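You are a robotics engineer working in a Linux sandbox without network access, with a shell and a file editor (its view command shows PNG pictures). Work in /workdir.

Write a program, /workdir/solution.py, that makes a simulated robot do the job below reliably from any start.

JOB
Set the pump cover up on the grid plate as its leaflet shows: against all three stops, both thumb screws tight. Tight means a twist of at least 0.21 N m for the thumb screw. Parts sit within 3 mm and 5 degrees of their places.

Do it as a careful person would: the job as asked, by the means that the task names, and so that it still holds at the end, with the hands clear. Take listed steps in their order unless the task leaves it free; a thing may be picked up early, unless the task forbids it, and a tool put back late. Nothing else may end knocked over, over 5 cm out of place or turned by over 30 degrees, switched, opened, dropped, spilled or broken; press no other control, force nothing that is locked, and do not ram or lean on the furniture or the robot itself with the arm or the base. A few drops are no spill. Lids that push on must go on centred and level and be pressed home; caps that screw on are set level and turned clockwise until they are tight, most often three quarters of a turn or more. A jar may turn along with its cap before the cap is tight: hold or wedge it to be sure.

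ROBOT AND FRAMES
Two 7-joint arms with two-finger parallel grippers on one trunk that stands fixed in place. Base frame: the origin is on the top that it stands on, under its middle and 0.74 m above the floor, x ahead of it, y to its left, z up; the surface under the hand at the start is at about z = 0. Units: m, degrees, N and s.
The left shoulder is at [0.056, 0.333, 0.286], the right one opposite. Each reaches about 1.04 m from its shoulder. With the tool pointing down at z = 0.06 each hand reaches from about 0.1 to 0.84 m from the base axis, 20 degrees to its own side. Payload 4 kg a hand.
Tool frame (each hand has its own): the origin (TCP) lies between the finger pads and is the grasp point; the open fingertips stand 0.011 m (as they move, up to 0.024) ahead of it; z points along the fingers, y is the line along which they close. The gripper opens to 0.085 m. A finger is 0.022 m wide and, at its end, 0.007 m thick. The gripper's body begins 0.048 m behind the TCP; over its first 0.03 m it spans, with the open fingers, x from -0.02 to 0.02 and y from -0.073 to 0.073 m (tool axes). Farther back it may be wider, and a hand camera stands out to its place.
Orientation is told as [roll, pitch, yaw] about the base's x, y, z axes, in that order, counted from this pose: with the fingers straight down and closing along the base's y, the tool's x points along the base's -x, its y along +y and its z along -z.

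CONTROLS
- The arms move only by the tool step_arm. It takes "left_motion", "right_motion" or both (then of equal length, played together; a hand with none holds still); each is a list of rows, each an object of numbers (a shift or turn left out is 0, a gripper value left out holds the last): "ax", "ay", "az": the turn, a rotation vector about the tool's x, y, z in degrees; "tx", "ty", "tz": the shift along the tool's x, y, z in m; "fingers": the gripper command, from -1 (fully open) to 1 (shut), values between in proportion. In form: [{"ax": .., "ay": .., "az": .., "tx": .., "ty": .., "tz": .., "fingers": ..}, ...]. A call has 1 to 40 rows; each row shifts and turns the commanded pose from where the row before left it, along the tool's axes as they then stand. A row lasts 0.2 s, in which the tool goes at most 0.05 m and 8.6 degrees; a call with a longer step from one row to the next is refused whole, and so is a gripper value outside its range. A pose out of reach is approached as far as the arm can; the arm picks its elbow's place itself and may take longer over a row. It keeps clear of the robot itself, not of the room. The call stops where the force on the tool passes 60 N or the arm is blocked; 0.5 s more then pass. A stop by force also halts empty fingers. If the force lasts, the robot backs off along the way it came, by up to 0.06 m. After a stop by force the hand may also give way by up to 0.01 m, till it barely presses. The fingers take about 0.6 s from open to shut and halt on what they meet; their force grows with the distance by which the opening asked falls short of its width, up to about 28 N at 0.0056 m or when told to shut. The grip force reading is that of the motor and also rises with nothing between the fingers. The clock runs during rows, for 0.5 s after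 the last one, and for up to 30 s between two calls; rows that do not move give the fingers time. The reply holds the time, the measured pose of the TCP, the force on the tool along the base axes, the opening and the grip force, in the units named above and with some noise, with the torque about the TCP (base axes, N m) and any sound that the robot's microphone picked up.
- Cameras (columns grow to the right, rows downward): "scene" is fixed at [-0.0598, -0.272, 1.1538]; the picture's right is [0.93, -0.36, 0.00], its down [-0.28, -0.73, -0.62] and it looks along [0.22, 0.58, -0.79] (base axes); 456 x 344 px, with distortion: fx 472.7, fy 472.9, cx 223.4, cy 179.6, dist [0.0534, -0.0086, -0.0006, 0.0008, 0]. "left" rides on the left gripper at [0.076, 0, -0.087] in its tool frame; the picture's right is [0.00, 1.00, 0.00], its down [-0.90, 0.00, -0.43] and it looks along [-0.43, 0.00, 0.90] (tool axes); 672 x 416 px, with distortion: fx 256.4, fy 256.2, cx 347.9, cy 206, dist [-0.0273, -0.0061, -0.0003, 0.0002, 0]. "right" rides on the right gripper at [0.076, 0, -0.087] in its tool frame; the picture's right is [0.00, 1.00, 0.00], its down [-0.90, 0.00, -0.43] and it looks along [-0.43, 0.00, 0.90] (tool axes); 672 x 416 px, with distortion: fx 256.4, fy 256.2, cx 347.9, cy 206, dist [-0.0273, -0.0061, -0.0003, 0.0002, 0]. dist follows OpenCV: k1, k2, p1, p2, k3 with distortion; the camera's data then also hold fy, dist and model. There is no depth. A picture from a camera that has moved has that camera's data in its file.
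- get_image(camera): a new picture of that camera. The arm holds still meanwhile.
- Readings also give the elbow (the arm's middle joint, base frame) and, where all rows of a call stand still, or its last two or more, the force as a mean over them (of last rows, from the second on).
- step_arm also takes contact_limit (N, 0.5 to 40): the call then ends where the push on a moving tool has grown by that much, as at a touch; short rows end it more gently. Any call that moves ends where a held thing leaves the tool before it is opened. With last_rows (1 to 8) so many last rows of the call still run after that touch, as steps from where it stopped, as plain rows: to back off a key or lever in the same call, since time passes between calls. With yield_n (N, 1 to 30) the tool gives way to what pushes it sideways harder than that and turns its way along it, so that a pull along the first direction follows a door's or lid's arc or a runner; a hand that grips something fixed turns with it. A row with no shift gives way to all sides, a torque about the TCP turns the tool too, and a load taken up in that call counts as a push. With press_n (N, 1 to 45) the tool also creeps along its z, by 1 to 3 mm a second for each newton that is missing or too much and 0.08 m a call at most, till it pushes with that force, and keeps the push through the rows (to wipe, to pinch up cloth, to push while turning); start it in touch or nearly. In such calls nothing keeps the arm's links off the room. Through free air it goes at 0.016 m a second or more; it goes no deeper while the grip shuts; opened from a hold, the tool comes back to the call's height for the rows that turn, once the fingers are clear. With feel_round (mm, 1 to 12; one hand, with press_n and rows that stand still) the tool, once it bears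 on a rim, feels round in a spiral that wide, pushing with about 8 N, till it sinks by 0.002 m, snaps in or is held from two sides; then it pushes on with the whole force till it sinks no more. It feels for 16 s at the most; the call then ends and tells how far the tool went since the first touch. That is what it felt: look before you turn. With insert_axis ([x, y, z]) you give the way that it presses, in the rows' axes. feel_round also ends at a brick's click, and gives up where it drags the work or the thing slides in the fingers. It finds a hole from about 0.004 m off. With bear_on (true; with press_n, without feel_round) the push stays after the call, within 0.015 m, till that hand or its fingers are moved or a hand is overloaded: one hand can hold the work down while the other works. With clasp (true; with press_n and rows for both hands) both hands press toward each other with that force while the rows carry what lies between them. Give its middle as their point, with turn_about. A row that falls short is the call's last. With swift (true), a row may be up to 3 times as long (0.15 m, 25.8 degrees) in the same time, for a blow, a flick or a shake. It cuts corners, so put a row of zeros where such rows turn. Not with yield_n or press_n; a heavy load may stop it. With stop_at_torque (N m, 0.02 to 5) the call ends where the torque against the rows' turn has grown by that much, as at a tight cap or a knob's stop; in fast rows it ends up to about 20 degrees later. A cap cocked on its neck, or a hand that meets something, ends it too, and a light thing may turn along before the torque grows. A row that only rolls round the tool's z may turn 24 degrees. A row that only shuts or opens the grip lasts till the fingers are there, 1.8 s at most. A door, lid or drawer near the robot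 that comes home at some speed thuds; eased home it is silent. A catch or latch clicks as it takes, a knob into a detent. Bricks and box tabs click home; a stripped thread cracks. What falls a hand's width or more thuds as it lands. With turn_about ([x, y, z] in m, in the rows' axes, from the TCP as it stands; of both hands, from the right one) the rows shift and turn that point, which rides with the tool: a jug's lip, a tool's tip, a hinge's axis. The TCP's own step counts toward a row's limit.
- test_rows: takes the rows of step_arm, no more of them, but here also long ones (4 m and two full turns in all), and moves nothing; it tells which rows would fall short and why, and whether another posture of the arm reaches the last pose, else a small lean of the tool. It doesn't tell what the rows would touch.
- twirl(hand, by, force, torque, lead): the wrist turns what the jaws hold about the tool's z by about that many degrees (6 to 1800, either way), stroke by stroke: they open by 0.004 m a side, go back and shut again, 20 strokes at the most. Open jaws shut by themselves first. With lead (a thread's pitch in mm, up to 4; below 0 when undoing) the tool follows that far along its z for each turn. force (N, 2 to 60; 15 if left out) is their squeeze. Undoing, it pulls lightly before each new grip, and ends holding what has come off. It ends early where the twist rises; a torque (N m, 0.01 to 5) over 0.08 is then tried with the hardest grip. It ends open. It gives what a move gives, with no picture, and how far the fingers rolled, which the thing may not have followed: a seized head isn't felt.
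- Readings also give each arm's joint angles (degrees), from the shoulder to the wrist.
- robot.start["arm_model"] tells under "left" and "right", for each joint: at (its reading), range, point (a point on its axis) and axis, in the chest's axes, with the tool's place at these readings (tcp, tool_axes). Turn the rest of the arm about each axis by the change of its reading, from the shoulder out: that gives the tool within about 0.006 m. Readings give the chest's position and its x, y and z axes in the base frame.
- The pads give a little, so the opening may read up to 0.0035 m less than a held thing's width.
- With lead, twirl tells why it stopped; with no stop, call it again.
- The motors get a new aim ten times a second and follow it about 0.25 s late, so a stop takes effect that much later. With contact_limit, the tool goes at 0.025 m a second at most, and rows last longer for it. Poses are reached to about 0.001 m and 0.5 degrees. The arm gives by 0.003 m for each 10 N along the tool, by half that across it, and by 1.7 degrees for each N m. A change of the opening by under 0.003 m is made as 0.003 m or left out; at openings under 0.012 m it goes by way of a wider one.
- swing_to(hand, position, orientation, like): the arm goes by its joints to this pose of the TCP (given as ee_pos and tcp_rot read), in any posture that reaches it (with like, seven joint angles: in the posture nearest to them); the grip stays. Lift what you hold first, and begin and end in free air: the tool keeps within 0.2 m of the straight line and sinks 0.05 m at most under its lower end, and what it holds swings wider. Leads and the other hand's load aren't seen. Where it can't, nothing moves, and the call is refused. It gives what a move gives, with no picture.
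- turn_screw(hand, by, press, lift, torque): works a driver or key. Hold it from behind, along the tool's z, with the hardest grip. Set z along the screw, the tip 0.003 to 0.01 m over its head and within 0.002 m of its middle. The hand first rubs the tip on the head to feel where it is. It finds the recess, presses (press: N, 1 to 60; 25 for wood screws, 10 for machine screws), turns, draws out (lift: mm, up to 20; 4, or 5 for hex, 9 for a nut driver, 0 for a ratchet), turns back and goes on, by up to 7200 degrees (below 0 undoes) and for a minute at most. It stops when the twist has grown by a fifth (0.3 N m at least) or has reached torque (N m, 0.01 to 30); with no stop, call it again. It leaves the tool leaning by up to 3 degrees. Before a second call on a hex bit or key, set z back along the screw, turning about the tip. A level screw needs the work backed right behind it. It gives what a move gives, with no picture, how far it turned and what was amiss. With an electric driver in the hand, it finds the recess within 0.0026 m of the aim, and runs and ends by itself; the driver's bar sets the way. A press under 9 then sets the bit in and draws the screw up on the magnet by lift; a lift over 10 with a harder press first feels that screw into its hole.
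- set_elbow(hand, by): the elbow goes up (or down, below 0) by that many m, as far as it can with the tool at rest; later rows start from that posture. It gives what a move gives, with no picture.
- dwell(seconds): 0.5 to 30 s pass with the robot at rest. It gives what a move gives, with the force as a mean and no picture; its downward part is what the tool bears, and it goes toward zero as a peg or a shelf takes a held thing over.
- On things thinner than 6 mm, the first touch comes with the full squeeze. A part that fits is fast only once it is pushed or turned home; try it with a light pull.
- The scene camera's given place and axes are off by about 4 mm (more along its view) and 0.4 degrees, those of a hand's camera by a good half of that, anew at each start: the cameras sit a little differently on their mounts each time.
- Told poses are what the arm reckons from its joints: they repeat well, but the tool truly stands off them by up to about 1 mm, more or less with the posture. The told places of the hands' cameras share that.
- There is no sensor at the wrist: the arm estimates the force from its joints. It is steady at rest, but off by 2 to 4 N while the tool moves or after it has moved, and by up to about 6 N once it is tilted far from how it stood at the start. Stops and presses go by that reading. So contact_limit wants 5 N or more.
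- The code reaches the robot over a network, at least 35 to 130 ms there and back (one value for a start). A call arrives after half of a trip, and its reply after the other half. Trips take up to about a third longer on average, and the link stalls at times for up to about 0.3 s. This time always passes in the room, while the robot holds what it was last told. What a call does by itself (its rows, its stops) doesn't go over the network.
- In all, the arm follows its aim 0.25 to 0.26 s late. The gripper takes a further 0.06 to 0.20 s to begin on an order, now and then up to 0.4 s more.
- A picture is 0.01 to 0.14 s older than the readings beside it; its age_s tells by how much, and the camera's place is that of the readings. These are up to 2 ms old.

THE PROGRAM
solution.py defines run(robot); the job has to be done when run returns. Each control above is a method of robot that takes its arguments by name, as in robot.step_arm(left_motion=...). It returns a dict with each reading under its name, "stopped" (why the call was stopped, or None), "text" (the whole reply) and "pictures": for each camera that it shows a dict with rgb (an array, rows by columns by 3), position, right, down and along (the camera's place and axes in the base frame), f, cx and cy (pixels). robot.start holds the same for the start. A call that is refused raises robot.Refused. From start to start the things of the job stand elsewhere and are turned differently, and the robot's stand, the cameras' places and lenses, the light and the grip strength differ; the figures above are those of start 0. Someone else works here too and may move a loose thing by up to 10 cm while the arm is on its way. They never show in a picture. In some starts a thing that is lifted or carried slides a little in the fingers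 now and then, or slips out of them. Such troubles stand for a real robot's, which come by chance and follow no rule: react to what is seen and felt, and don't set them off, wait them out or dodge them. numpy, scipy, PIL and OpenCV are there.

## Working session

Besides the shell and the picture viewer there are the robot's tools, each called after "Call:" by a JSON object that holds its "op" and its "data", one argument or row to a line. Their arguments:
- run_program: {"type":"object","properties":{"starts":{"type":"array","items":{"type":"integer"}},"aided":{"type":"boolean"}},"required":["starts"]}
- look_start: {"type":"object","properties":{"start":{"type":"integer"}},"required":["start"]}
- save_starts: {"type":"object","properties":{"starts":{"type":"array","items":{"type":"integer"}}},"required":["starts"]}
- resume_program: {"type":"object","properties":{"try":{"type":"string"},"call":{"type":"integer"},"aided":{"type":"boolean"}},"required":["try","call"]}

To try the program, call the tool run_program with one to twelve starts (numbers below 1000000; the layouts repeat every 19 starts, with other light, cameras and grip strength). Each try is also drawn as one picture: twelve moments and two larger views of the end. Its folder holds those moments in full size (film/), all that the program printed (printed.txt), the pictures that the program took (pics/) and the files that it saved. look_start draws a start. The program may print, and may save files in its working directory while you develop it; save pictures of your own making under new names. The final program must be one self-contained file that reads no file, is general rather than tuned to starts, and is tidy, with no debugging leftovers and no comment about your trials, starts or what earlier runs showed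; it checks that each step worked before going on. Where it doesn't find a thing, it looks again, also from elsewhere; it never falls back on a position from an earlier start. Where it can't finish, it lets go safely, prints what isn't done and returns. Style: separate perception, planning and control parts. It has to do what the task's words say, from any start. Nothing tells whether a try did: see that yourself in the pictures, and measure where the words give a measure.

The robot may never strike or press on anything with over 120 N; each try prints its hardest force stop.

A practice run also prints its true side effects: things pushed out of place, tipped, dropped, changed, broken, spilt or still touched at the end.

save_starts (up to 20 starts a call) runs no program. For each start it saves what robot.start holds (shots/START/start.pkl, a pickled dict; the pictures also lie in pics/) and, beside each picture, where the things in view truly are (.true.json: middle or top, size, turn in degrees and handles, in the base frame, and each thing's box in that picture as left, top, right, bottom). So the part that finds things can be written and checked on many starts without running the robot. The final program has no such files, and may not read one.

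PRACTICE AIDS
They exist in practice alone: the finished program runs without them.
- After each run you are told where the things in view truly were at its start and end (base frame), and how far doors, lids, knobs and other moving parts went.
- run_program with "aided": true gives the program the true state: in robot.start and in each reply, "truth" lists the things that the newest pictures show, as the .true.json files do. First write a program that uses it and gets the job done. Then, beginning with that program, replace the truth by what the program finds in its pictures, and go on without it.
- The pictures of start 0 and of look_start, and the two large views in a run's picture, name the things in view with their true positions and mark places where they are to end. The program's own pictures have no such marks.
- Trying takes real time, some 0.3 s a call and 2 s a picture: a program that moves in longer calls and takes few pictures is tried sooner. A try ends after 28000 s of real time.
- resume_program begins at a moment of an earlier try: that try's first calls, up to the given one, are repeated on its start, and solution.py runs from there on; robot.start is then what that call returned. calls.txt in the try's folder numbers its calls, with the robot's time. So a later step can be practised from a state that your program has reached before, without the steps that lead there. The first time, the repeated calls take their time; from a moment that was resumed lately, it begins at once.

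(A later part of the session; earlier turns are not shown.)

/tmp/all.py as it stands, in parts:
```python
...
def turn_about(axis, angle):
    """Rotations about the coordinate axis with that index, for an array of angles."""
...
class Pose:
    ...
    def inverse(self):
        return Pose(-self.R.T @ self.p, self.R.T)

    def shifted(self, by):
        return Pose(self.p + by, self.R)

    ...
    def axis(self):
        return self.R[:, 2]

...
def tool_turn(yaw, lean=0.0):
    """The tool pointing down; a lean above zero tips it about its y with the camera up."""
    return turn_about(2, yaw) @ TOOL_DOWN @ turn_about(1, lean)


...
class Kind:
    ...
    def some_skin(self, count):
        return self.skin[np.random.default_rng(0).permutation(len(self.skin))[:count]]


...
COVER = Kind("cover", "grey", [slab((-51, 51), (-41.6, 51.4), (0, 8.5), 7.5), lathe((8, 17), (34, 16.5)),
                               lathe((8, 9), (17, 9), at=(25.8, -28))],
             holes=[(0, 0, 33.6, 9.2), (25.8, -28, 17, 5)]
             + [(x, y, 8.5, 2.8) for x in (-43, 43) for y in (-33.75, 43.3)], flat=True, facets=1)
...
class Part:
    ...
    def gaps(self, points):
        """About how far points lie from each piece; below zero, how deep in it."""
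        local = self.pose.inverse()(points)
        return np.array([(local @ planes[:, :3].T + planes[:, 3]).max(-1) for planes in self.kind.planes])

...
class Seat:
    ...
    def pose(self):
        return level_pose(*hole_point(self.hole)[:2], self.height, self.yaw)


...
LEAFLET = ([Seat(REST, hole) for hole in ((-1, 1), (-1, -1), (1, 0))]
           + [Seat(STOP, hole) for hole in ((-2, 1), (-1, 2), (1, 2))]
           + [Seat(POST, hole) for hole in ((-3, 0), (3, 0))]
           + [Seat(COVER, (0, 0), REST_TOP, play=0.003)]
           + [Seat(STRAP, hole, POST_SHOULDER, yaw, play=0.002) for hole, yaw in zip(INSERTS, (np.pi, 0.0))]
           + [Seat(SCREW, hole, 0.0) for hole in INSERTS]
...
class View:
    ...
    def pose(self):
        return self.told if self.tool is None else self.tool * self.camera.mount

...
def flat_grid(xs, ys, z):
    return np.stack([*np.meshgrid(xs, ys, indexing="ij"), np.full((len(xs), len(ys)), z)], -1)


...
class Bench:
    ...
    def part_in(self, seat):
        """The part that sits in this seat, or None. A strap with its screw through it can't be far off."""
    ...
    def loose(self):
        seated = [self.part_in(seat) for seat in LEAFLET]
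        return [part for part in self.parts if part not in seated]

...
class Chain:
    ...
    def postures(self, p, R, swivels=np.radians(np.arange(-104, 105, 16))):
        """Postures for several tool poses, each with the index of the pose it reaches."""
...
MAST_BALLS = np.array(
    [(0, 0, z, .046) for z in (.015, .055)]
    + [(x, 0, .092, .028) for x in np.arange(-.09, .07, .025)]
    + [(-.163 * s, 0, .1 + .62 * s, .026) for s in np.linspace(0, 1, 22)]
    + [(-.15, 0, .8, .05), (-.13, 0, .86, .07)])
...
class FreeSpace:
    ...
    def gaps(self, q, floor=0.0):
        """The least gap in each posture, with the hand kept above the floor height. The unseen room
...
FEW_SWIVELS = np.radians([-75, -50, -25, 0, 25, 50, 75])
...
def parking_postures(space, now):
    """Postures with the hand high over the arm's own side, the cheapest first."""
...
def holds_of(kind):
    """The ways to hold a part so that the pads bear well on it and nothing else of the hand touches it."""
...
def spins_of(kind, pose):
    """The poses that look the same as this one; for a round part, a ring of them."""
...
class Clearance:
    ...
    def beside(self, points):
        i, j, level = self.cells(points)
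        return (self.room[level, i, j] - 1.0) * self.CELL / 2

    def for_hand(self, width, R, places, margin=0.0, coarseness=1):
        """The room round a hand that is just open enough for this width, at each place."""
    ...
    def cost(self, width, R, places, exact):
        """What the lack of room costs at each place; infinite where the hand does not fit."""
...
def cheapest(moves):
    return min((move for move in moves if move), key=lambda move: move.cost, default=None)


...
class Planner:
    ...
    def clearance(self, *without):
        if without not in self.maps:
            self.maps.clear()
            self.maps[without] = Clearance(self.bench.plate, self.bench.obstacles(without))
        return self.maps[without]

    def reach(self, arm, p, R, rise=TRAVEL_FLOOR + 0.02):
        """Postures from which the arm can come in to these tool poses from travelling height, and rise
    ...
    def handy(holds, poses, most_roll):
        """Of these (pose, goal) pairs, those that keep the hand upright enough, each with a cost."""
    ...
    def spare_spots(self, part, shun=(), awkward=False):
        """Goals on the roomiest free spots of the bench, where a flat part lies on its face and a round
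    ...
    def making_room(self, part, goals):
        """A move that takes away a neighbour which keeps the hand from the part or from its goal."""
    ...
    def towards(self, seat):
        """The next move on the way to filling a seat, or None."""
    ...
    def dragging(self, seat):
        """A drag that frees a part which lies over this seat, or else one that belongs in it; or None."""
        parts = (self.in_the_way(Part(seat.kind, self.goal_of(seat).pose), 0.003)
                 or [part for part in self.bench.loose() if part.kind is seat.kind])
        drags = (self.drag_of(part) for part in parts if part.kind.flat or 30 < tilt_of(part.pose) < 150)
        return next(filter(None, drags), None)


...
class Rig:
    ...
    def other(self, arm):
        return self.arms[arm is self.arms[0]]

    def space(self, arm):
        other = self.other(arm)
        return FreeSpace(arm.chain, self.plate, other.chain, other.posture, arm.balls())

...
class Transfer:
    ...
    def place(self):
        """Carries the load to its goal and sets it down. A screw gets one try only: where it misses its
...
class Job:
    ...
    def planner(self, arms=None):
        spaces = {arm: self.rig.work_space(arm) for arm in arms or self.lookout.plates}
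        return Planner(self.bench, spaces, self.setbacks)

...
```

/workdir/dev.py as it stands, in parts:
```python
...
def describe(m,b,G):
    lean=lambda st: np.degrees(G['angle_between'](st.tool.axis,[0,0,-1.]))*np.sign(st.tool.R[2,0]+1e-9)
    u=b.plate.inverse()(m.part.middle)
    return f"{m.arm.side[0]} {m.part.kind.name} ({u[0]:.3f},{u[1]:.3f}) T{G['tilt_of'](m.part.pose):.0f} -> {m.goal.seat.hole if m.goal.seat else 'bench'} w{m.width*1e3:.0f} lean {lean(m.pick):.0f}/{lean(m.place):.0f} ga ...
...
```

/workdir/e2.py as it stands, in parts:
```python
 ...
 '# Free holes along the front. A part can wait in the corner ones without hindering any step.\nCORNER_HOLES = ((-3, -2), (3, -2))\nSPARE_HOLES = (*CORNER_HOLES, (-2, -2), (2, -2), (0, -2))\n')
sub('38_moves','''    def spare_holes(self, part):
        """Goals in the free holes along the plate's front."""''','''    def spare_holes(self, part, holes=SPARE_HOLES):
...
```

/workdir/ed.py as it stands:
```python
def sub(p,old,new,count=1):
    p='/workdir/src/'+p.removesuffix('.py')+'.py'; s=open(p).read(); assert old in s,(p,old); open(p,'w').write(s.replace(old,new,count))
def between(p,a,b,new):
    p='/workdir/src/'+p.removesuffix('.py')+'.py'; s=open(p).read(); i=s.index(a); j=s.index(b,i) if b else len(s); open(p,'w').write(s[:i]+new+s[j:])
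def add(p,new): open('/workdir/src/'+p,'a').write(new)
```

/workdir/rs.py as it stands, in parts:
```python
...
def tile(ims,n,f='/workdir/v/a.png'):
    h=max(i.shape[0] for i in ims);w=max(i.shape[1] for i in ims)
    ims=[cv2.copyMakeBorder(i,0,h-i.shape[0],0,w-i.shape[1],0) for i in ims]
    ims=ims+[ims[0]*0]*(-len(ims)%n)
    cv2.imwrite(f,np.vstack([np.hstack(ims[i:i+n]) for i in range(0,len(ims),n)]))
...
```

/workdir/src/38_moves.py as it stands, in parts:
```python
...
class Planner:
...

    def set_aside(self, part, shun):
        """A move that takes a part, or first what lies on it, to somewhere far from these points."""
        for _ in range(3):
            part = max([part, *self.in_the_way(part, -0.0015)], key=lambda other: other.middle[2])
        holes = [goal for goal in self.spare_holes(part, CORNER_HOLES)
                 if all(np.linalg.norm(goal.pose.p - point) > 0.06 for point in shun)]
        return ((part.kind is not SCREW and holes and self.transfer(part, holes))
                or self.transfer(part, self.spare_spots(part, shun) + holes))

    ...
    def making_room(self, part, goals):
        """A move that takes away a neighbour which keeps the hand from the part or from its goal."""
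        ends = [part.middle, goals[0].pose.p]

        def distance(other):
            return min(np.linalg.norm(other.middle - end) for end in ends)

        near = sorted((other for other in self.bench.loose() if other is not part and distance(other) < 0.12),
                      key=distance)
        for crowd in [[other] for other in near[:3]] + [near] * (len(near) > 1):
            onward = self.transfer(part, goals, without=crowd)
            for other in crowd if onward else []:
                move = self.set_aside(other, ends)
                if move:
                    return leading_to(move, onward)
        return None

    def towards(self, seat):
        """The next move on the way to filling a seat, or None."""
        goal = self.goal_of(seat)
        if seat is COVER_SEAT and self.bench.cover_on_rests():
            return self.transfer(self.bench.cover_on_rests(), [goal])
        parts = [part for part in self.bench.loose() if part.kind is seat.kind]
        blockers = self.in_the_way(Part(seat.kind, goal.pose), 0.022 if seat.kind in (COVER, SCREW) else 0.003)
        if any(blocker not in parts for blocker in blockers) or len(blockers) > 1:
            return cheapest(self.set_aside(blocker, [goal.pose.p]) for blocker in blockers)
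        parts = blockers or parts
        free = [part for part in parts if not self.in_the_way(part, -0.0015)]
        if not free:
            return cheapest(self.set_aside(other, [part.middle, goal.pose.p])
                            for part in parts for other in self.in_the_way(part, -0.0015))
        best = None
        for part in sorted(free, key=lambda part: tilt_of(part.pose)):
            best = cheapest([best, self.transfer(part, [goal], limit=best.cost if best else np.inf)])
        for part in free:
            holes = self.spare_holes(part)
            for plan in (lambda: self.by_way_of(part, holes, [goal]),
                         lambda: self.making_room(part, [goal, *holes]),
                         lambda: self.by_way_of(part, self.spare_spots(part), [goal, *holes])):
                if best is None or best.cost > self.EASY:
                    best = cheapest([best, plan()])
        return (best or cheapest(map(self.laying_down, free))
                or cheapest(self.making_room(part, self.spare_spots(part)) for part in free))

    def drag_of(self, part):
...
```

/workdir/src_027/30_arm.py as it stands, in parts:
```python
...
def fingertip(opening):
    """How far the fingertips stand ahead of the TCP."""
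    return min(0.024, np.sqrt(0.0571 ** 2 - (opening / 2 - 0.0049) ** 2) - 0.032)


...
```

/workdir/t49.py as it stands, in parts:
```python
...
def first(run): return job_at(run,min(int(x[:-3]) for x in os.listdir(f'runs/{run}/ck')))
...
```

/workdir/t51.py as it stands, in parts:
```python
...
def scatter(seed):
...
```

```bash
cd /workdir && sleep 480; cat scatter2.txt | tail -n +42; cat > t52.py <<'E'
import t51
from t51 import *
def draw(job,f,mark=None):
    b=job.bench; k=1500; im=np.full((1050,1200,3),235,np.uint8)
    px=lambda P:((b.plate.inverse()(P)[...,:2]*[1,-1]+[.42,.33])*k).astype(np.int32)
    col=dict(blue=(200,80,0),red=(0,0,220),green=(0,160,0),black=(30,30,30),gold=(0,200,220),orange=(0,130,255),grey=(150,150,150))
    for p in b.blocks+b.parts:
        for piece in p.pieces: cv2.fillConvexPoly(im,cv2.convexHull(px(piece)),col[p.kind.paint] if p.kind is not COVER else (100,100,100))
    for a in job.rig.arms: cv2.circle(im,tuple(map(int,px(a.chain.base))),int(.046*k),(255,255,255),-1)
    cv2.circle(im,tuple(map(int,px(MAST_BALLS[0,:3]))),int(.042*k),(80,0,0),-1)
    cv2.line(im,(int(.04*k),0),(int(.04*k),1050),(0,0,0),2); cv2.line(im,(int(.19*k),int(.108*k)),(1200,int(.108*k)),(0,0,0),2)
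    cv2.imwrite(f,im)
def simulate(job,f):
    b=job.bench; rig=job.rig; rig.parking={}
    for a in rig.arms:
        q=parking_postures(rig.space(a),a.posture)[0]; a.posture=q; rig.parking[a]=q
    for seat in LEAFLET:
        for k in range(8):
            if b.part_in(seat): break
            m=job.planner().towards(seat)
            if m is None:
                d=job.planner().dragging(seat); print('NO MOVE',seat,d and d.shift)
                if d: d.part.pose=d.part.pose.shifted(d.shift); continue
                draw(job,f); return job,seat
            o=rig.other(m.arm); o.posture=rig.parking[o]
            print('  ',dev.describe(m,b,G))
            m.part.pose=m.place.part_pose; m.arm.posture=m.place.posture
        else: draw(job,f); return job,seat
if __name__=='__main__':
    for s in sys.argv[1:]: print(s); simulate(scatter(int(s)),f'v/sc{s}.png')
E
python t52.py 227
```

```text
238 L10 [313.  70.] moves 18 71s
239 L11 [263. 120.] moves 21 94s
240 L12 [313. 370.] moves 16 71s
242 L14 [313.  70.] moves 15 24s
241 L13 [213.  70.] moves 18 70s
244 L16 [313.  70.] moves 17 40s
245 L17 [312.  70.] moves 15 42s
243 L15 [312.  70.] moves 18 112s
   NO MOVE k=0 stop at hole (1, 2) [([-305.0, -157.0, -8.0], [156.0, 376.0, 8.0], 90)]
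246 L18 [214.  70.] moves 18 40s
247 L0 [313. 470.] moves 16 57s
248 L1 [313.  70.] moves 17 50s
249 L2 [313. 419.] moves 18 57s
250 L3 [312.  70.] moves 18 70s
251 L4 [312.  70.] moves 17 44s
252 L5 [312.  70.] moves 18 69s
253 L6 [313. 420.] moves 19 93s
254 L7 [313. 370.] moves 16 28s
227
   r rest (-0.109,0.105) T0 -> (-1, 1) w20 lean 0/0 gap 8.0/8.0 cost 1.5
   r rest (-0.090,-0.157) T90 -> (-1, -1) w20 lean -30/60 gap 8.0/8.0 cost 7.5
NO MOVE rest at hole (1, 0) None
```

View /workdir/v/sc227.png

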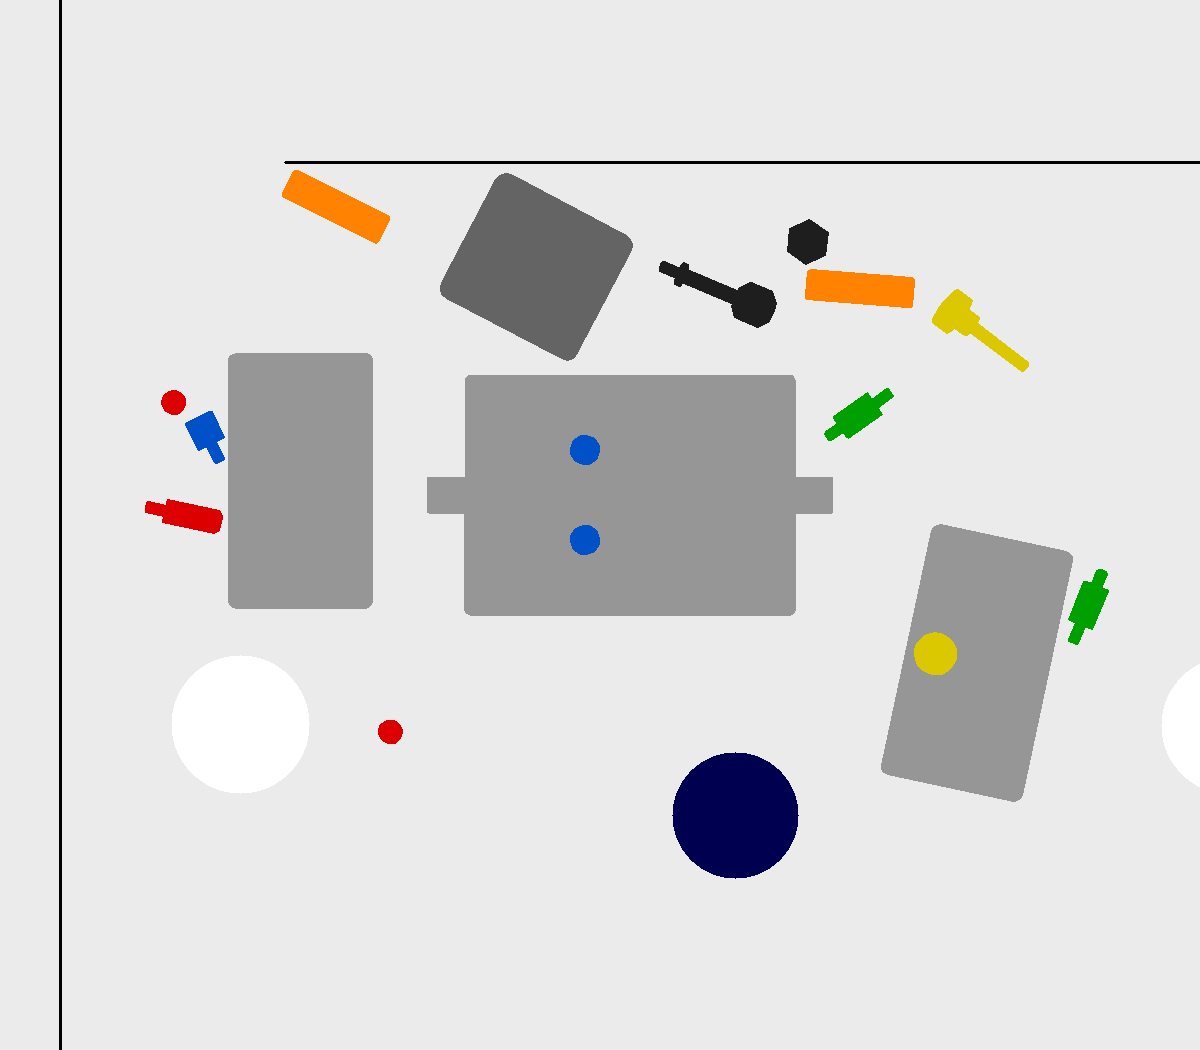

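```bash
cd /workdir && tail -3 scatter2.txt; python t52.py 243; cat src/32_room.py
```

```text
253 L6 [313. 420.] moves 19 93s
254 L7 [313. 370.] moves 16 28s
255 L8 [313.  70.] moves 16 31s
243
   r rest (0.082,-0.146) T0 -> (-1, 1) w20 lean 0/0 gap 7.3/8.0 cost 1.9
   r rest (-0.101,0.194) T0 -> (-1, -1) w20 lean 0/0 gap 8.0/8.0 cost 2.1
   r rest (0.089,-0.112) T90 -> (1, 0) w20 lean -30/60 gap 6.5/8.0 cost 6.0
   l stop (-0.123,0.167) T0 -> (-2, 1) w16 lean 0/0 gap 8.0/8.0 cost 1.5
   r stop (0.135,-0.104) T90 -> (-3, -2) w16 lean 30/-60 gap 2.0/8.0 cost 6.5
   r stop (-0.090,-0.060) T0 -> (-1, 2) w16 lean 0/0 gap 8.0/8.0 cost 1.5
NO MOVE stop at hole (1, 2) None

# ======================================================================================
# Planning: free space and paths
# ======================================================================================

TRAVEL_FLOOR, REAR = 0.11, -0.22
VIA_BEND = 0.72     # at the corners of a path the wrist is well bent, since it may have passed through straight
# The robot sets its elbow a little differently from a plan, so the arm keeps farther off the walls there.
ELBOW_PLAY = 0.02 * ramp(np.abs(ARM_BALLS[:, 0] + ARM_BALLS[:, 1] - 3), 1.5, 0)


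class FreeSpace:
    """Where one arm, with its load, is clear of the room and of the rest of the robot."""

    def __init__(self, chain, plate, other_chain, other_posture, fingers):
        self.chain, self.plate, self.fingers = chain, plate, fingers
        centres, radii = body_balls(other_chain, other_posture[None], finger_balls(FULL_OPENING))
        self.fixed = np.concatenate(
            [MAST_BALLS, column_balls(other_chain), np.column_stack([centres[0], radii])])
        self.column = column_balls(chain)

    def gaps(self, q, floor=0.0):
        """The least gap in each posture, with the hand kept above the floor height. The unseen room
        behind the robot is out of bounds, and so is a hanging elbow, to which the robot does not swing."""
        if len(q) > 200:
            return np.concatenate([self.gaps(some, floor) for some in batches(q, 200)])
        centres, radii = body_balls(self.chain, q, self.fingers)
        arm = len(ARM_BALLS)
        undersides = centres[..., 2] - radii
        folded = (np.linalg.norm(centres[:, arm - 2:, None] - centres[:, None, :6], axis=-1)
                  - radii[arm - 2:, None] - radii[:6])
        gaps = [ball_gaps(centres[:, 1:], radii[1:], self.fixed),
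                ball_gaps(centres[:, 6:], radii[6:], self.column),
                folded.min((1, 2)), undersides[:, :arm - 1].min(1) - 0.06,
                (centres[..., 0] - radii).min(1) - REAR, 0.15 * self.chain.elbow_rise(q) - 0.005]
        if floor:
            gaps.append(undersides[:, arm - 1:].min(1) - floor + 0.02)
        if self.plate is not None:
            radii[:arm] += ELBOW_PLAY
            gaps.append((wall_gaps(self.plate, centres[:, 1:]) - radii[1:]).min(1))
        return np.min(gaps, 0)

    def floor_lift(self, q):
        """How far the hand has to rise from each posture to be at travelling height."""
        centres, radii = body_balls(self.chain, q, self.fingers)
        return TRAVEL_FLOOR + 0.003 - (centres[..., 2] - radii)[:, len(ARM_BALLS) - 1:].min(1)

    def detour(self, starts, ends):
        """A cost for straight moves of the joints that take the tool far off its way, or that are not clear."""
        q = starts + np.linspace(0, 1, 7)[:, None, None] * (ends - starts)
        blocked = self.gaps(q[1:-1].reshape(-1, 7)).reshape(5, -1).min(0) < 0.01
        return 8 * np.maximum(straying(self.chain.forward(q)[0][..., -1, :]) - 0.04, 0) + 2.5 * blocked

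    def path(self, start, goal):
        """Postures that lead from start to goal by clear straight moves of the joints, or None.
        Routes branch out from both ends until two of them meet."""
        ends = np.array([start, goal])
        tightest = self.gaps(ends, TRAVEL_FLOOR) - 0.004

        def clear(q):
            least = (tightest + 0.03 * np.abs(q[:, None] - ends).max(-1)).min(1)
            return self.gaps(q, TRAVEL_FLOOR) > np.minimum(least, 0.015)

        if headway(clear, ends[:1], ends[1:])[0] == 1:
            return [goal]
        chance = np.random.default_rng(0)
        low, high = (self.chain.limits + [0.1, -0.1]).T
        trees = [[start]], [[goal]]
        for spread in (0.15, 0.3, 0.5, 0.8) + (1.2, 0.6, 2.0) * 6:
            vias = start + chance.uniform(0, 1, (120, 1)) * (goal - start)
            vias = np.clip(vias + chance.normal(0, spread, vias.shape), low, high)
            vias = vias[(self.gaps(vias, TRAVEL_FLOOR) > 0.02) & (straightness(vias, VIA_BEND) == 0)]
            if len(vias):
                heads, tails = (branch_out(clear, tree, vias) for tree in trees)
                routes = [head + tail[-2::-1] for head, tail in zip(heads, tails) if head and tail]
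                if routes:
                    return cut_short(clear, min(routes, key=self.length), chance)
        return None

    def length(self, route):
        """The cost of a route, for the joints and for the tool."""
        q = np.concatenate([np.linspace(a, b, 6) for a, b in zip(route, route[1:])])
        return travel(*route) + 4 * straying(self.chain.forward(q)[0][:, -1])


def headway(clear, starts, ends):
    """Which share of each straight move from a start to its end is clear."""
    starts, ends = np.broadcast_arrays(starts, ends)
    count = 2 + int(np.abs(ends - starts).max() / 0.06)
    passed = np.zeros(len(starts), int)
    for first in range(0, count, 8):
        alive = np.flatnonzero(passed == first)
        if len(alive):
            shares = np.arange(first + 1, min(first + 8, count) + 1)[:, None] / count
            q = starts[alive, None] + shares * (ends - starts)[alive, None]
            passed[alive] += np.logical_and.accumulate(clear(q.reshape(-1, 7)).reshape(len(alive), -1), 1).sum(1)
    return passed / count


def branch_out(clear, tree, vias):
    """Adds routes that lead towards the vias, and returns for each via the route to it, or None."""
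    tips = np.array([route[-1] for route in tree])
    nearest = travel(vias[:, None], tips).argmin(1)
    arrivals = []
    for i, via, share in zip(nearest, vias, headway(clear, tips[nearest], vias)):
        tip = via if share == 1 else tips[i] + 0.7 * share * (via - tips[i])
        if share > 0.05 and straightness(tip, VIA_BEND) == 0:
            tree.append(tree[i] + [tip])
        arrivals.append(tree[-1] if share == 1 else None)
    return arrivals


def cut_short(clear, route, chance):
    """The corners of a route after its start, once those that are needless have been left out
    and the others drawn in as far as they go."""
    for _ in range(4):
        corners, at = route[:1], 0
        while at < len(route) - 1:
            shares = headway(clear, route[at][None], np.array(route[at + 1:]))
            at += 1 + np.flatnonzero(shares == 1).max(initial=0)
            corners.append(route[at])
        route = corners
        for i in range(1, len(route) - 1):
            before, corner, after = route[i - 1:i + 2]
            options = corner + chance.uniform(0, 1, (40, 7)) ** 2 * ((before + after) / 2 - corner)
            passable = headway(clear, before[None], options) + headway(clear, options, after[None]) == 2
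            options = options[passable & (straightness(options, VIA_BEND) == 0)]
            route[i] = min([corner, *options], key=lambda option: travel(before, option, after))
    return route[1:]


def travel(*postures):
    """The cost of going through these postures: mostly the turn of the busiest joint."""
    steps = [np.abs(b - a) for a, b in zip(postures, postures[1:])]
    return sum(step.max(-1) + 0.15 * step.sum(-1) for step in steps)


def straightness(q, bend=0.55):
    """Above zero where the elbow or the wrist is nearly straight: the robot may not find such a posture."""
    return np.maximum(bend - np.abs(q[..., 5]), 0) + np.maximum(0.4 - q[..., 3], 0)


def over_backwards(q):
    """Where the shoulder is turned round and bent back: there is seldom a clear way into such a posture."""
    return (q[..., 1] < 0) & (np.abs(q[..., 0]) > 1.6)


def halfway(start, end):
    options = start + np.array([.5, .4, .6, .3, .7, .2, .8])[:, None] * (end - start)
    return options[straightness(options, VIA_BEND).argmin()]


def straying(track):
    """How far the points of a track get from the straight way between its ends."""
    way = track[-1] - track[0]
    shares = ((track - track[0]) * way).sum(-1, keepdims=True) / ((way * way).sum(-1, keepdims=True) + 1e-9)
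    return np.linalg.norm(track - track[0] - np.clip(shares, 0, 1) * way, axis=-1).max(0)


def swings(chain, start, end):
    """A straight move of the joints, cut into pieces in which the tool strays little."""
    track = chain.forward(np.linspace(start, end, 15))[0][:, -1]
    if straying(track) < 0.14 and track[:, 2].min() > min(track[0, 2], track[-1, 2]) - 0.035:
        return [end]
    middle = halfway(start, end)
    return swings(chain, start, middle) + swings(chain, middle, end)
```

View /workdir/v/sc243.png

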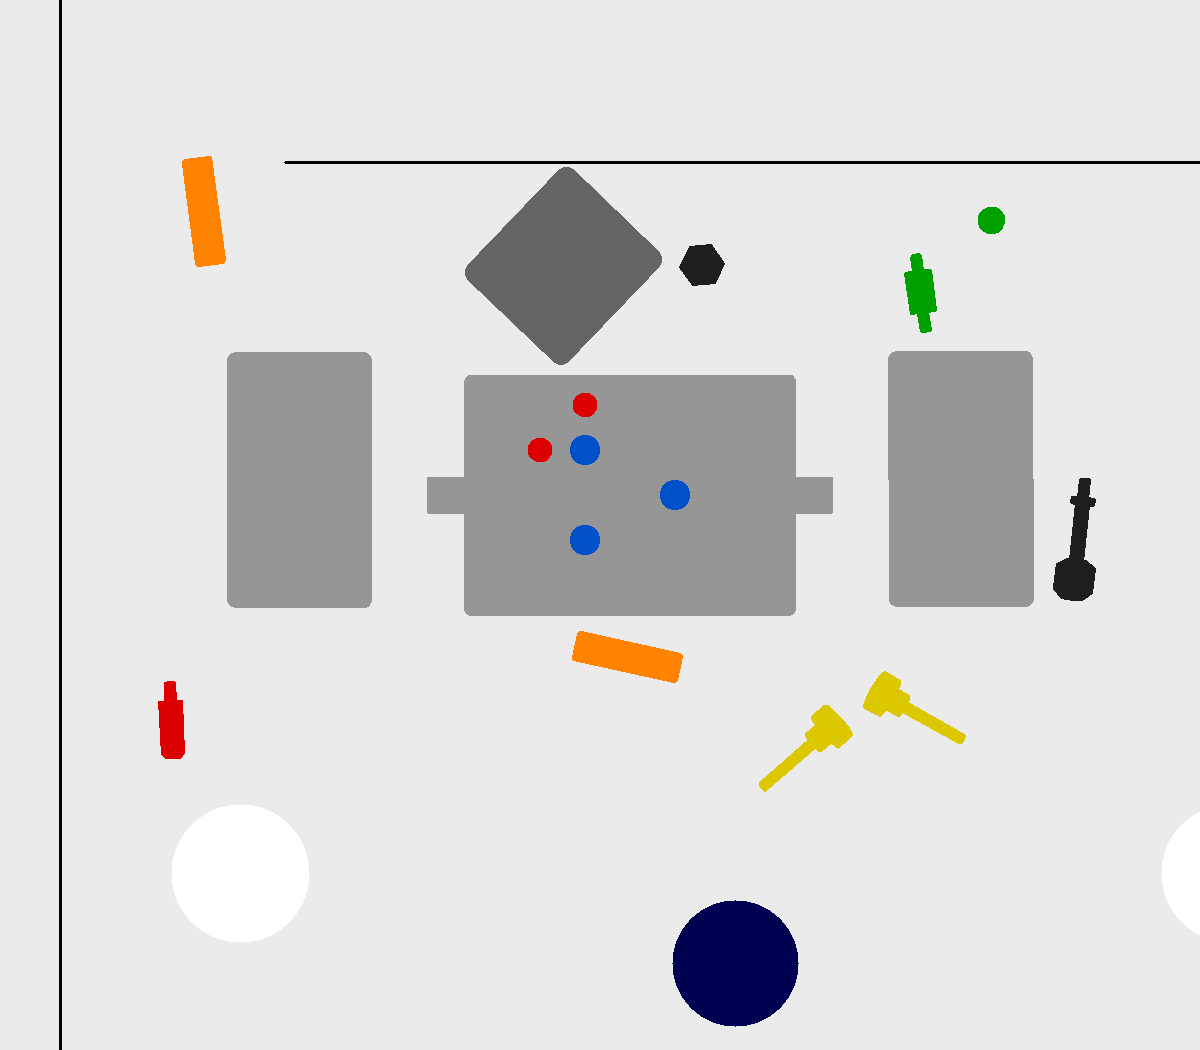

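```bash
cd /workdir && cat > t53.py <<'E'
from t52 import *
job,seat=simulate(scatter(243),'v/x.png'); b=job.bench
part=[p for p in b.loose() if p.kind is seat.kind][0]
P=job.planner(); C=P.clearance(part)
print('spots',sorted({tuple((b.plate.inverse()(g.pose(part.kind.middle))*1e3).round()[:2]) for g in P.spare_spots(part)}))
starts=[(pose,part) for pose in spins_of(part.kind,part.pose)]
for holds in holds_of(part.kind):
    picks=P.handy(holds,starts,.72)
    if not picks: continue
    table=np.array([C.cost(holds.width,pose.R@holds.R,pose(holds.places),True) for pose,_,c in picks])
    ok=np.isfinite(table).any(1)
    if not ok.any(): continue
    p=np.array([pose(holds.places[i]) for (pose,*_),i in zip(picks,table.argmin(1))])[ok]; R=np.array([pose.R@holds.R for pose,*_ in picks])[ok]
    out=[]
    for arm in P.spaces:
        q,index=arm.chain.postures(p,R,FEW_SWIVELS); g=P.spaces[arm].gaps(q) if len(q) else [-9]
        out.append((len(q),round(float(np.max(g)),3),len(P.reach(arm,p,R)[0])))
    print(round(holds.width*1e3),'axis(u,v,z)',[(b.plate.R.T@r[:,2]).round(2).tolist() for r in R][:3],len(R),out)
E
python t53.py | tail -30
```

```text
   r rest (0.082,-0.146) T0 -> (-1, 1) w20 lean 0/0 gap 7.3/8.0 cost 1.9
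   r rest (-0.101,0.194) T0 -> (-1, -1) w20 lean 0/0 gap 8.0/8.0 cost 2.1
   r rest (0.089,-0.112) T90 -> (1, 0) w20 lean -30/60 gap 6.5/8.0 cost 6.0
   l stop (-0.123,0.167) T0 -> (-2, 1) w16 lean 0/0 gap 8.0/8.0 cost 1.5
   r stop (0.135,-0.104) T90 -> (-3, -2) w16 lean 30/-60 gap 2.0/8.0 cost 6.5
   r stop (-0.090,-0.060) T0 -> (-1, 2) w16 lean 0/0 gap 8.0/8.0 cost 1.5
NO MOVE stop at hole (1, 2) None
spots [(np.float64(-230.0), np.float64(140.0)), (np.float64(-160.0), np.float64(140.0)), (np.float64(-70.0), np.float64(-200.0)), (np.float64(120.0), np.float64(140.0))]
16 axis(u,v,z) [[0.03, -0.71, -0.71]] 1 [(0, -9.0, 0), (25, 0.003, 0)]
16 axis(u,v,z) [[0.02, -0.5, -0.87]] 1 [(0, -9.0, 0), (9, 0.004, 4)]
16 axis(u,v,z) [[0.01, -0.26, -0.97]] 1 [(0, -9.0, 0), (0, -9.0, 0)]
16 axis(u,v,z) [[0.0, 0.0, -1.0]] 1 [(25, -0.004, 0), (0, -9.0, 0)]
16 axis(u,v,z) [[-0.01, 0.26, -0.97]] 1 [(26, -0.068, 0), (0, -9.0, 0)]
16 axis(u,v,z) [[-0.02, 0.5, -0.87]] 1 [(24, -0.05, 0), (0, -9.0, 0)]
16 axis(u,v,z) [[-0.03, 0.71, -0.71]] 1 [(24, -0.051, 0), (0, -9.0, 0)]
16 axis(u,v,z) [[-0.04, 0.87, -0.5]] 1 [(24, -0.062, 0), (0, -9.0, 0)]
16 axis(u,v,z) [[-0.03, 0.71, -0.71]] 1 [(24, -0.051, 0), (0, -9.0, 0)]
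16 axis(u,v,z) [[-0.02, 0.5, -0.87]] 1 [(24, -0.05, 0), (0, -9.0, 0)]
16 axis(u,v,z) [[-0.01, 0.26, -0.97]] 1 [(26, -0.068, 0), (0, -9.0, 0)]
16 axis(u,v,z) [[-0.0, -0.0, -1.0]] 1 [(25, -0.029, 0), (0, -9.0, 0)]
16 axis(u,v,z) [[0.01, -0.26, -0.97]] 1 [(0, -9.0, 0), (0, -9.0, 0)]
16 axis(u,v,z) [[0.02, -0.5, -0.87]] 1 [(0, -9.0, 0), (9, 0.004, 4)]
16 axis(u,v,z) [[0.03, -0.71, -0.71]] 1 [(0, -9.0, 0), (24, 0.003, 0)]
16 axis(u,v,z) [[0.04, -0.87, -0.5]] 1 [(0, -9.0, 0), (22, 0.002, 0)]
7 axis(u,v,z) [[0.0, 0.0, -1.0]] 1 [(25, 0.004, 0), (0, -9.0, 0)]
7 axis(u,v,z) [[-0.01, 0.26, -0.97]] 1 [(26, -0.046, 0), (0, -9.0, 0)]
7 axis(u,v,z) [[-0.01, 0.26, -0.97]] 1 [(26, -0.046, 0), (0, -9.0, 0)]
7 axis(u,v,z) [[-0.0, -0.0, -1.0]] 1 [(25, -0.008, 0), (0, -9.0, 0)]
51 axis(u,v,z) [[-0.71, -0.03, -0.71], [-0.5, -0.02, -0.87], [-0.26, -0.01, -0.97]] 4 [(94, -0.008, 0), (0, -9.0, 0)]
```

```bash
cd /workdir && cat > e3.py <<'E'
from ed import *
sub('38_moves','''        ends = [part.middle, goals[0].pose.p]

        def distance(other):
            return min(np.linalg.norm(other.middle - end) for end in ends)

        near = sorted((other for other in self.bench.loose() if other is not part and distance(other) < 0.12),
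                      key=distance)
''','''        ends = [part.middle, goals[0].pose.p]
        near = self.neighbours(part, ends, 0.12)
''')
sub('38_moves','''    def set_aside(self''','''    def neighbours(self, part, points, reach):
        """The other loose parts within that reach of any of these points, the nearest first."""
        apart = {other: min(np.linalg.norm(other.middle - point) for point in points)
                 for other in self.bench.loose() if other is not part}
        return sorted((other for other in apart if apart[other] < reach), key=apart.get)

    def set_aside(self''')
sub('38_moves','''        return (best or cheapest(map(self.laying_down, free))
                or cheapest(self.making_room(part, self.spare_spots(part)) for part in free))
''','''        return best or self.loosening(free, goal)
''')
sub('38_moves','''    def towards(self, seat):''','''    def loosening(self, parts, goal):
        """With no way in sight from any of these parts to the goal, a move that may open one up; or None."""
        shun = [goal.pose.p, *(part.middle for part in parts)]
        return (cheapest(map(self.laying_down, parts))
                or cheapest(self.making_room(part, self.spare_spots(part)) for part in parts)
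                or cheapest(self.set_aside(other, shun)
                            for part in parts for other in self.neighbours(part, [part.middle], 0.06)))

    def towards(self, seat):''')
E
PYTHONPATH=. python e3.py; python t52.py 227; tail -2 scatter2.txt; pgrep -f t51.py
```

```text
227
   r rest (-0.109,0.105) T0 -> (-1, 1) w20 lean 0/0 gap 8.0/8.0 cost 1.5
   r rest (-0.090,-0.157) T90 -> (-1, -1) w20 lean -30/60 gap 8.0/8.0 cost 7.5
   r stop (-0.304,0.062) T0 -> (-3, -2) w16 lean -15/-15 gap 8.0/8.0 cost 1.9
   r stop (-0.291,-0.014) T90 -> (3, -2) w16 lean -30/60 gap 4.0/8.0 cost 7.5
NO MOVE rest at hole (1, 0) None
255 L8 [313.  70.] moves 16 31s
256 L9 [263. 420.] moves 22 152s
```

```bash
cd /workdir && cat > t54.py <<'E'
from t52 import *
job,seat=simulate(scatter(227),'v/x.png'); b=job.bench
part=[p for p in b.loose() if p.kind is seat.kind][0]
self=job.planner()
clearance, skin = self.clearance(part), part.pose(part.kind.some_skin(400))
crest = skin[skin[:, 2] > skin[:, 2].max() - 0.001].mean(0)
spots = crest + flat_grid(*[np.arange(-0.006, 0.007, 0.003)] * 2, fingertip(0.0)).reshape(-1, 3)
ways = turn_about(2, np.radians(range(0, 360, 20)))[:, :, 0]
shifts = np.arange(0, 0.05, 0.004)[:, None, None] * ways
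room = clearance.beside(skin[skin[:, 2] > skin[:, 2].min() + 0.004] + shifts[:, :, None])
jammed, ease = (room < 0).mean(-1), np.minimum(room, 0.03).mean(-1)
ease -= 0.04 * np.linalg.norm(crest + shifts - self.bench.plate.p, axis=-1)
gain = (ease - ease[0]) * np.logical_and.accumulate(jammed < jammed[0] + 0.01)
turns = tool_turn(np.radians(range(0, 360, 30)))
print(crest, (gain*1e3).round(1).max(0))
for way in np.argsort(-gain.max(0))[:(gain.max(0) > 0.001).sum()]:
    shift = shifts[gain[:, way].argmax(), way]
    room = np.array([np.min([clearance.for_hand(0.0, R, spots + share * shift, coarseness=2) for share in (0, 0.5, 1)], 0) for R in turns])
    costs = np.where(room >= clearance.TIGHT, 100 * np.linalg.norm((spots - crest)[:, :2], axis=1), np.inf)
    p = spots[costs.argmin(1)]
    print((shift*1e3).round(),np.isfinite(costs.min(1)).astype(int),[(sorted(set(self.reach(a,p,turns)[1].tolist())),sorted(set(self.reach(a,p+shift,turns)[1].tolist()))) for a in self.spaces])
for a in self.spaces:
  for du in (0,.01,.02,.03,.04,.05):
    q,index=a.chain.postures(np.tile(spots[12]+[0,du,0],(12,1)),turns,FEW_SWIVELS); print(a.side,du,len(q),len(q) and self.spaces[a].gaps(q).max().round(4))
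E
python t54.py | tail -30; cat src/30_arm.py
```

```text
   r rest (-0.109,0.105) T0 -> (-1, 1) w20 lean 0/0 gap 8.0/8.0 cost 1.5
   r rest (-0.090,-0.157) T90 -> (-1, -1) w20 lean -30/60 gap 8.0/8.0 cost 7.5
   r stop (-0.304,0.062) T0 -> (-3, -2) w16 lean -15/-15 gap 8.0/8.0 cost 1.9
   r stop (-0.291,-0.014) T90 -> (3, -2) w16 lean -30/60 gap 4.0/8.0 cost 7.5
NO MOVE rest at hole (1, 0) None
[0.2556 0.353  0.019 ] [-0.  12.1 14.3 14.4 14.5 14.5 14.6 14.7 12.5  0.1 -0.  -0.  -0.  -0.  -0.  -0.  -0.  -0. ]
[-31.  26.   0.] [1 1 1 1 1 1 1 1 1 1 1 1] [([], []), ([], [])]
[-14.  24.   0.] [1 1 1 1 1 1 1 1 1 1 1 1] [([], []), ([], [])]
[-5. 28.  0.] [1 1 1 1 1 1 1 1 1 1 1 1] [([], []), ([], [])]
[ 5. 28.  0.] [1 1 1 1 1 1 1 1 1 1 1 1] [([], []), ([], [])]
[14. 24.  0.] [1 1 1 1 1 1 1 1 1 1 1 1] [([], []), ([], [])]
[31. 26.  0.] [1 1 1 1 1 1 1 1 1 1 1 1] [([], []), ([], [])]
[-45.  16.   0.] [1 1 1 1 1 1 1 1 1 1 1 1] [([], []), ([], [])]
[45. 16.  0.] [1 1 1 1 1 1 1 1 1 1 1 1] [([], []), ([], [])]
right 0 280 0.037
right 0.01 282 0.027
right 0.02 0 0
right 0.03 0 0
right 0.04 0 0
right 0.05 0 0
left 0 0 0
left 0.01 0 0
left 0.02 0 0
left 0.03 0 0
left 0.04 0 0
left 0.05 0 0

# ======================================================================================
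# Planning: the robot's body
# ======================================================================================

class Chain:
    """Kinematics of one arm. Every method takes arrays of postures, in radians."""
    AXIS_OF_JOINT = (2, 1, 2, 1, 2, 1, 2)

    def __init__(self, model, chest):
        self.limits = np.radians(model["range"])
        carry, points, self.signs = ORIGIN, [], np.ones(7)
        for i, index in enumerate(self.AXIS_OF_JOINT):
            point, axis = chest + model["point"][i], unit(model["axis"][i])
            points.append(carry(point))
            self.signs[i] = np.sign((carry.R @ axis)[index])
            back = rotation(-axis * np.radians(model["at"][i]))
            carry = carry * Pose(point - back @ point, back)
        points.append(carry(chest + model["tcp"]))
        self.base, self.shoulder = points[0], points[1]
        self.links = np.diff(points, axis=0)
        self.tool_axes = np.round(carry.R @ np.transpose(model["tool_axes"]))
        self.upper, self.fore, self.hand = np.diff(np.array(points)[1::2, 2])

    def forward(self, q):
        """The joints' points and the TCP, the joints' axes and the tool's orientation."""
        R = np.broadcast_to(np.eye(3), q.shape[:-1] + (3, 3))
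        points, axes = [np.broadcast_to(self.base, q.shape[:-1] + (3,))], []
        for i, index in enumerate(self.AXIS_OF_JOINT):
            axes.append(R[..., index] * self.signs[i])
            R = R @ turn_about(index, q[..., i] * self.signs[i])
            points.append(points[-1] + R @ self.links[i])
        return np.stack(points, -2), np.stack(axes, -2), R @ self.tool_axes

    def tool(self, q):
        points, _, R = self.forward(q)
        return Pose(points[-1], R)

    def solve(self, q, p, R, rounds=4):
        """The postures nearest to q that reach these poses, and whether they do."""
        for step in range(rounds + 1):
            points, axes, now = self.forward(q)
            turn = 0.5 * np.cross(now, R, axis=-2).sum(-1)
            error = np.concatenate([p - points[:, -1], 0.3 * turn], -1)
            if step == rounds:
                return q, np.linalg.norm(error, axis=-1) < 5e-4
            J = np.concatenate([np.cross(axes, points[:, -1:] - points[:, :-1]), 0.3 * axes], -1)
            gain = np.linalg.solve(J.transpose(0, 2, 1) @ J + 2e-5 * np.eye(6), error[..., None])
            q = q + np.clip((J @ gain)[..., 0], -0.4, 0.4)

    def elbow_rise(self, q):
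        """1 where the elbow is as high as it can be for its wrist, -1 where it is as low."""
        points = self.forward(q)[0]
        along = unit(points[..., 5, :] - self.shoulder)
        out, above = (unit(v - along * (v * along).sum(-1, keepdims=True))
                      for v in (points[..., 3, :] - self.shoulder, UP))
        return (out * above).sum(-1)

    def slack(self, q):
        """How far the joint that is nearest to an end of its range is from it."""
        return np.minimum(q - self.limits[:, 0], self.limits[:, 1] - q).min(-1)

    def postures(self, p, R, swivels=np.radians(np.arange(-104, 105, 16))):
        """Postures for several tool poses, each with the index of the pose it reaches."""
        reach = p - self.hand * R[..., 2] - self.shoulder
        span = np.linalg.norm(reach, axis=-1)
        index = np.flatnonzero((span < self.upper + self.fore - 0.004) & (span > 0.235))
        index, swivel, arm_flip, wrist_flip = (
            a.ravel() for a in np.meshgrid(index, swivels, [1, -1], [1, -1], indexing="ij"))
        reach, span = reach[index], span[index, None]
        along = reach / span
        above = unit(UP - along * along[:, 2:])
        out = np.cos(swivel)[:, None] * above + np.sin(swivel)[:, None] * np.cross(along, above)
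        foot = (self.upper ** 2 - self.fore ** 2 + span ** 2) / (2 * span)
        elbow = along * foot + out * np.sqrt(np.maximum(self.upper ** 2 - foot ** 2, 0))
        q = np.zeros((len(index), 7))

        def aim(direction, flip):
            return (np.arctan2(flip * direction[:, 1], flip * direction[:, 0]),
                    flip * np.arccos(np.clip(direction[:, 2], -1, 1)))

        q[:, 0], q[:, 1] = aim(elbow / self.upper, arm_flip)
        frame = turn_about(2, q[:, 0]) @ turn_about(1, q[:, 1])
        q[:, 2], q[:, 3] = aim(np.einsum("nji,nj->ni", frame, unit(reach - elbow)), 1)
        frame = frame @ turn_about(2, q[:, 2]) @ turn_about(1, q[:, 3])
        left = frame.transpose(0, 2, 1) @ R[index] @ self.tool_axes.T
        q[:, 4], q[:, 5] = aim(left[..., 2], wrist_flip)
        q[:, 6] = np.arctan2(wrist_flip * left[:, 2, 1], -wrist_flip * left[:, 2, 0])
        q *= self.signs
        keep = self.slack(q) > 0
        index = index[keep]
        q, reached = self.solve(q[keep], p[index], R[index])
        keep = reached & (self.slack(q) > MIN_SLACK)
        return q[keep], index[keep]


MIN_SLACK = np.radians(4.0)
FULL_OPENING = 0.085
CAMERA_IN_TOOL = Pose(np.array([0.076, 0.0, -0.087]), rotation([0, -0.445, 0]) @ turn_about(2, np.pi / 2))

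# Balls that cover the robot: (x, y, z, radius), or for an arm (joint, share of the way to
# the next joint, radius).
ARM_BALLS = np.array(
    [(1, s, r) for s, r in ((0, .068), (.33, .058), (.66, .05))]
    + [(2, s, r) for s, r in ((0, .05), (.33, .052), (.66, .06))]
    + [(3, s, r) for s, r in ((0, .068), (.33, .058), (.66, .048))]
    + [(4, s, r) for s, r in ((0, .042), (.5, .048))]
    + [(5, s, r) for s, r in ((0, .052), (.3, .046), (.6, .042))])
HAND_BALLS = np.array(
    [(0, 0, -.16, .042), (0, 0, -.12, .042), (.05, .022, -.152, .032), (.05, -.022, -.152, .032),
     (.082, 0, -.098, .022), (-.042, 0, -.1, .024), (0, 0, -.075, .028)])
MAST_BALLS = np.array(
    [(0, 0, z, .046) for z in (.015, .055)]
    + [(x, 0, .092, .028) for x in np.arange(-.09, .07, .025)]
    + [(-.163 * s, 0, .1 + .62 * s, .026) for s in np.linspace(0, 1, 22)]
    + [(-.15, 0, .8, .05), (-.13, 0, .86, .07)])


def fingertip(opening):
    """How far the fingertips stand ahead of the TCP."""
    return min(0.024, np.sqrt(0.0571 ** 2 - (opening / 2 - 0.0049) ** 2) - 0.032)


def half_span(opening):
    """How far the knuckles stand out to either side."""
    return 0.062 + 0.011 * opening / FULL_OPENING


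def hand_boxes(opening):
    """The gripper as boxes (low corner, high corner) in the tool frame, fingertips first."""
    half, tip, knuckle = opening / 2, fingertip(opening), half_span(opening)
    pairs = [((-.011, half, tip - .037), (.011, half + .008, tip)),
             ((-.008, half + .008, tip - .037), (.008, half + .0128, tip - .0065)),
             ((-.0195, half, tip - .062), (.0195, half + .032, tip - .038))]
    boxes = []
    for low, high in pairs:
        boxes += [(low, high), ((low[0], -high[1], low[2]), (high[0], -low[1], high[2]))]
    boxes += [((-.02, -knuckle, -.1), (.02, knuckle, -.048)),
              ((-.037, -.037, -.18), (.037, .037, -.097)),
              ((-.056, -.02, -.119), (-.03, .02, -.082)),
              ((.035, -.045, -.17), (.077, .045, -.135)),
              ((.066, -.015, -.114), (.1, .015, -.081))]
    return np.array(boxes)


@lru_cache(maxsize=None)
def hand_skin(opening, coarseness=1):
    """Points on the gripper, and how far each has to stay above whatever lies below it."""
    points, gaps = [], []
    for i, box in enumerate(hand_boxes(opening)):
        finger = i < 4
        points.append(box_skin(*box, coarseness * (0.0056 if finger else 0.011)))
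        gaps.append(np.full(len(points[-1]), 0.0008 if finger else 0.004))
    return np.concatenate(points), np.concatenate(gaps)


def carry_all(p, R, points):
    """The same points as each of several poses carries them."""
    return p[:, None] + points @ R.transpose(0, 2, 1)


def ball_gaps(centres, radii, balls):
    """The least gap between each of several sets of balls and one fixed set."""
    squares = ((centres ** 2).sum(-1)[..., None] - 2 * centres @ balls[:, :3].T
               + (balls[:, :3] ** 2).sum(-1))
    return (np.sqrt(np.maximum(squares, 0)) - radii[:, None] - balls[:, 3]).min((-1, -2))


def finger_balls(opening):
    half, tip = opening / 2, fingertip(opening)
    balls = np.array([(0, half + .004, tip - .006, .013), (0, half + .006, tip - .026, .014),
                      (0, half + .013, tip - .054, .025), (0, half_span(opening) - .03, -.078, .032)])
    return np.concatenate([balls, balls * [1, -1, 1, 1]])


def body_balls(chain, q, fingers):
    """Centres and radii of the balls that cover an arm and its hand, given those of fingers and load."""
    points, _, R = chain.forward(q)
    joint, share = ARM_BALLS[:, 0].astype(int), ARM_BALLS[:, 1:2]
    arm = points[:, joint] * (1 - share) + points[:, joint + 1] * share
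    hand = np.concatenate([HAND_BALLS, fingers])
    return (np.concatenate([arm, carry_all(points[:, -1], R, hand[:, :3])], 1),
            np.concatenate([ARM_BALLS[:, 2], hand[:, 3]]))


def column_balls(chain):
    return np.array([(*chain.base[:2], z, 0.052) for z in np.arange(0.02, 0.25, 0.032)])
```

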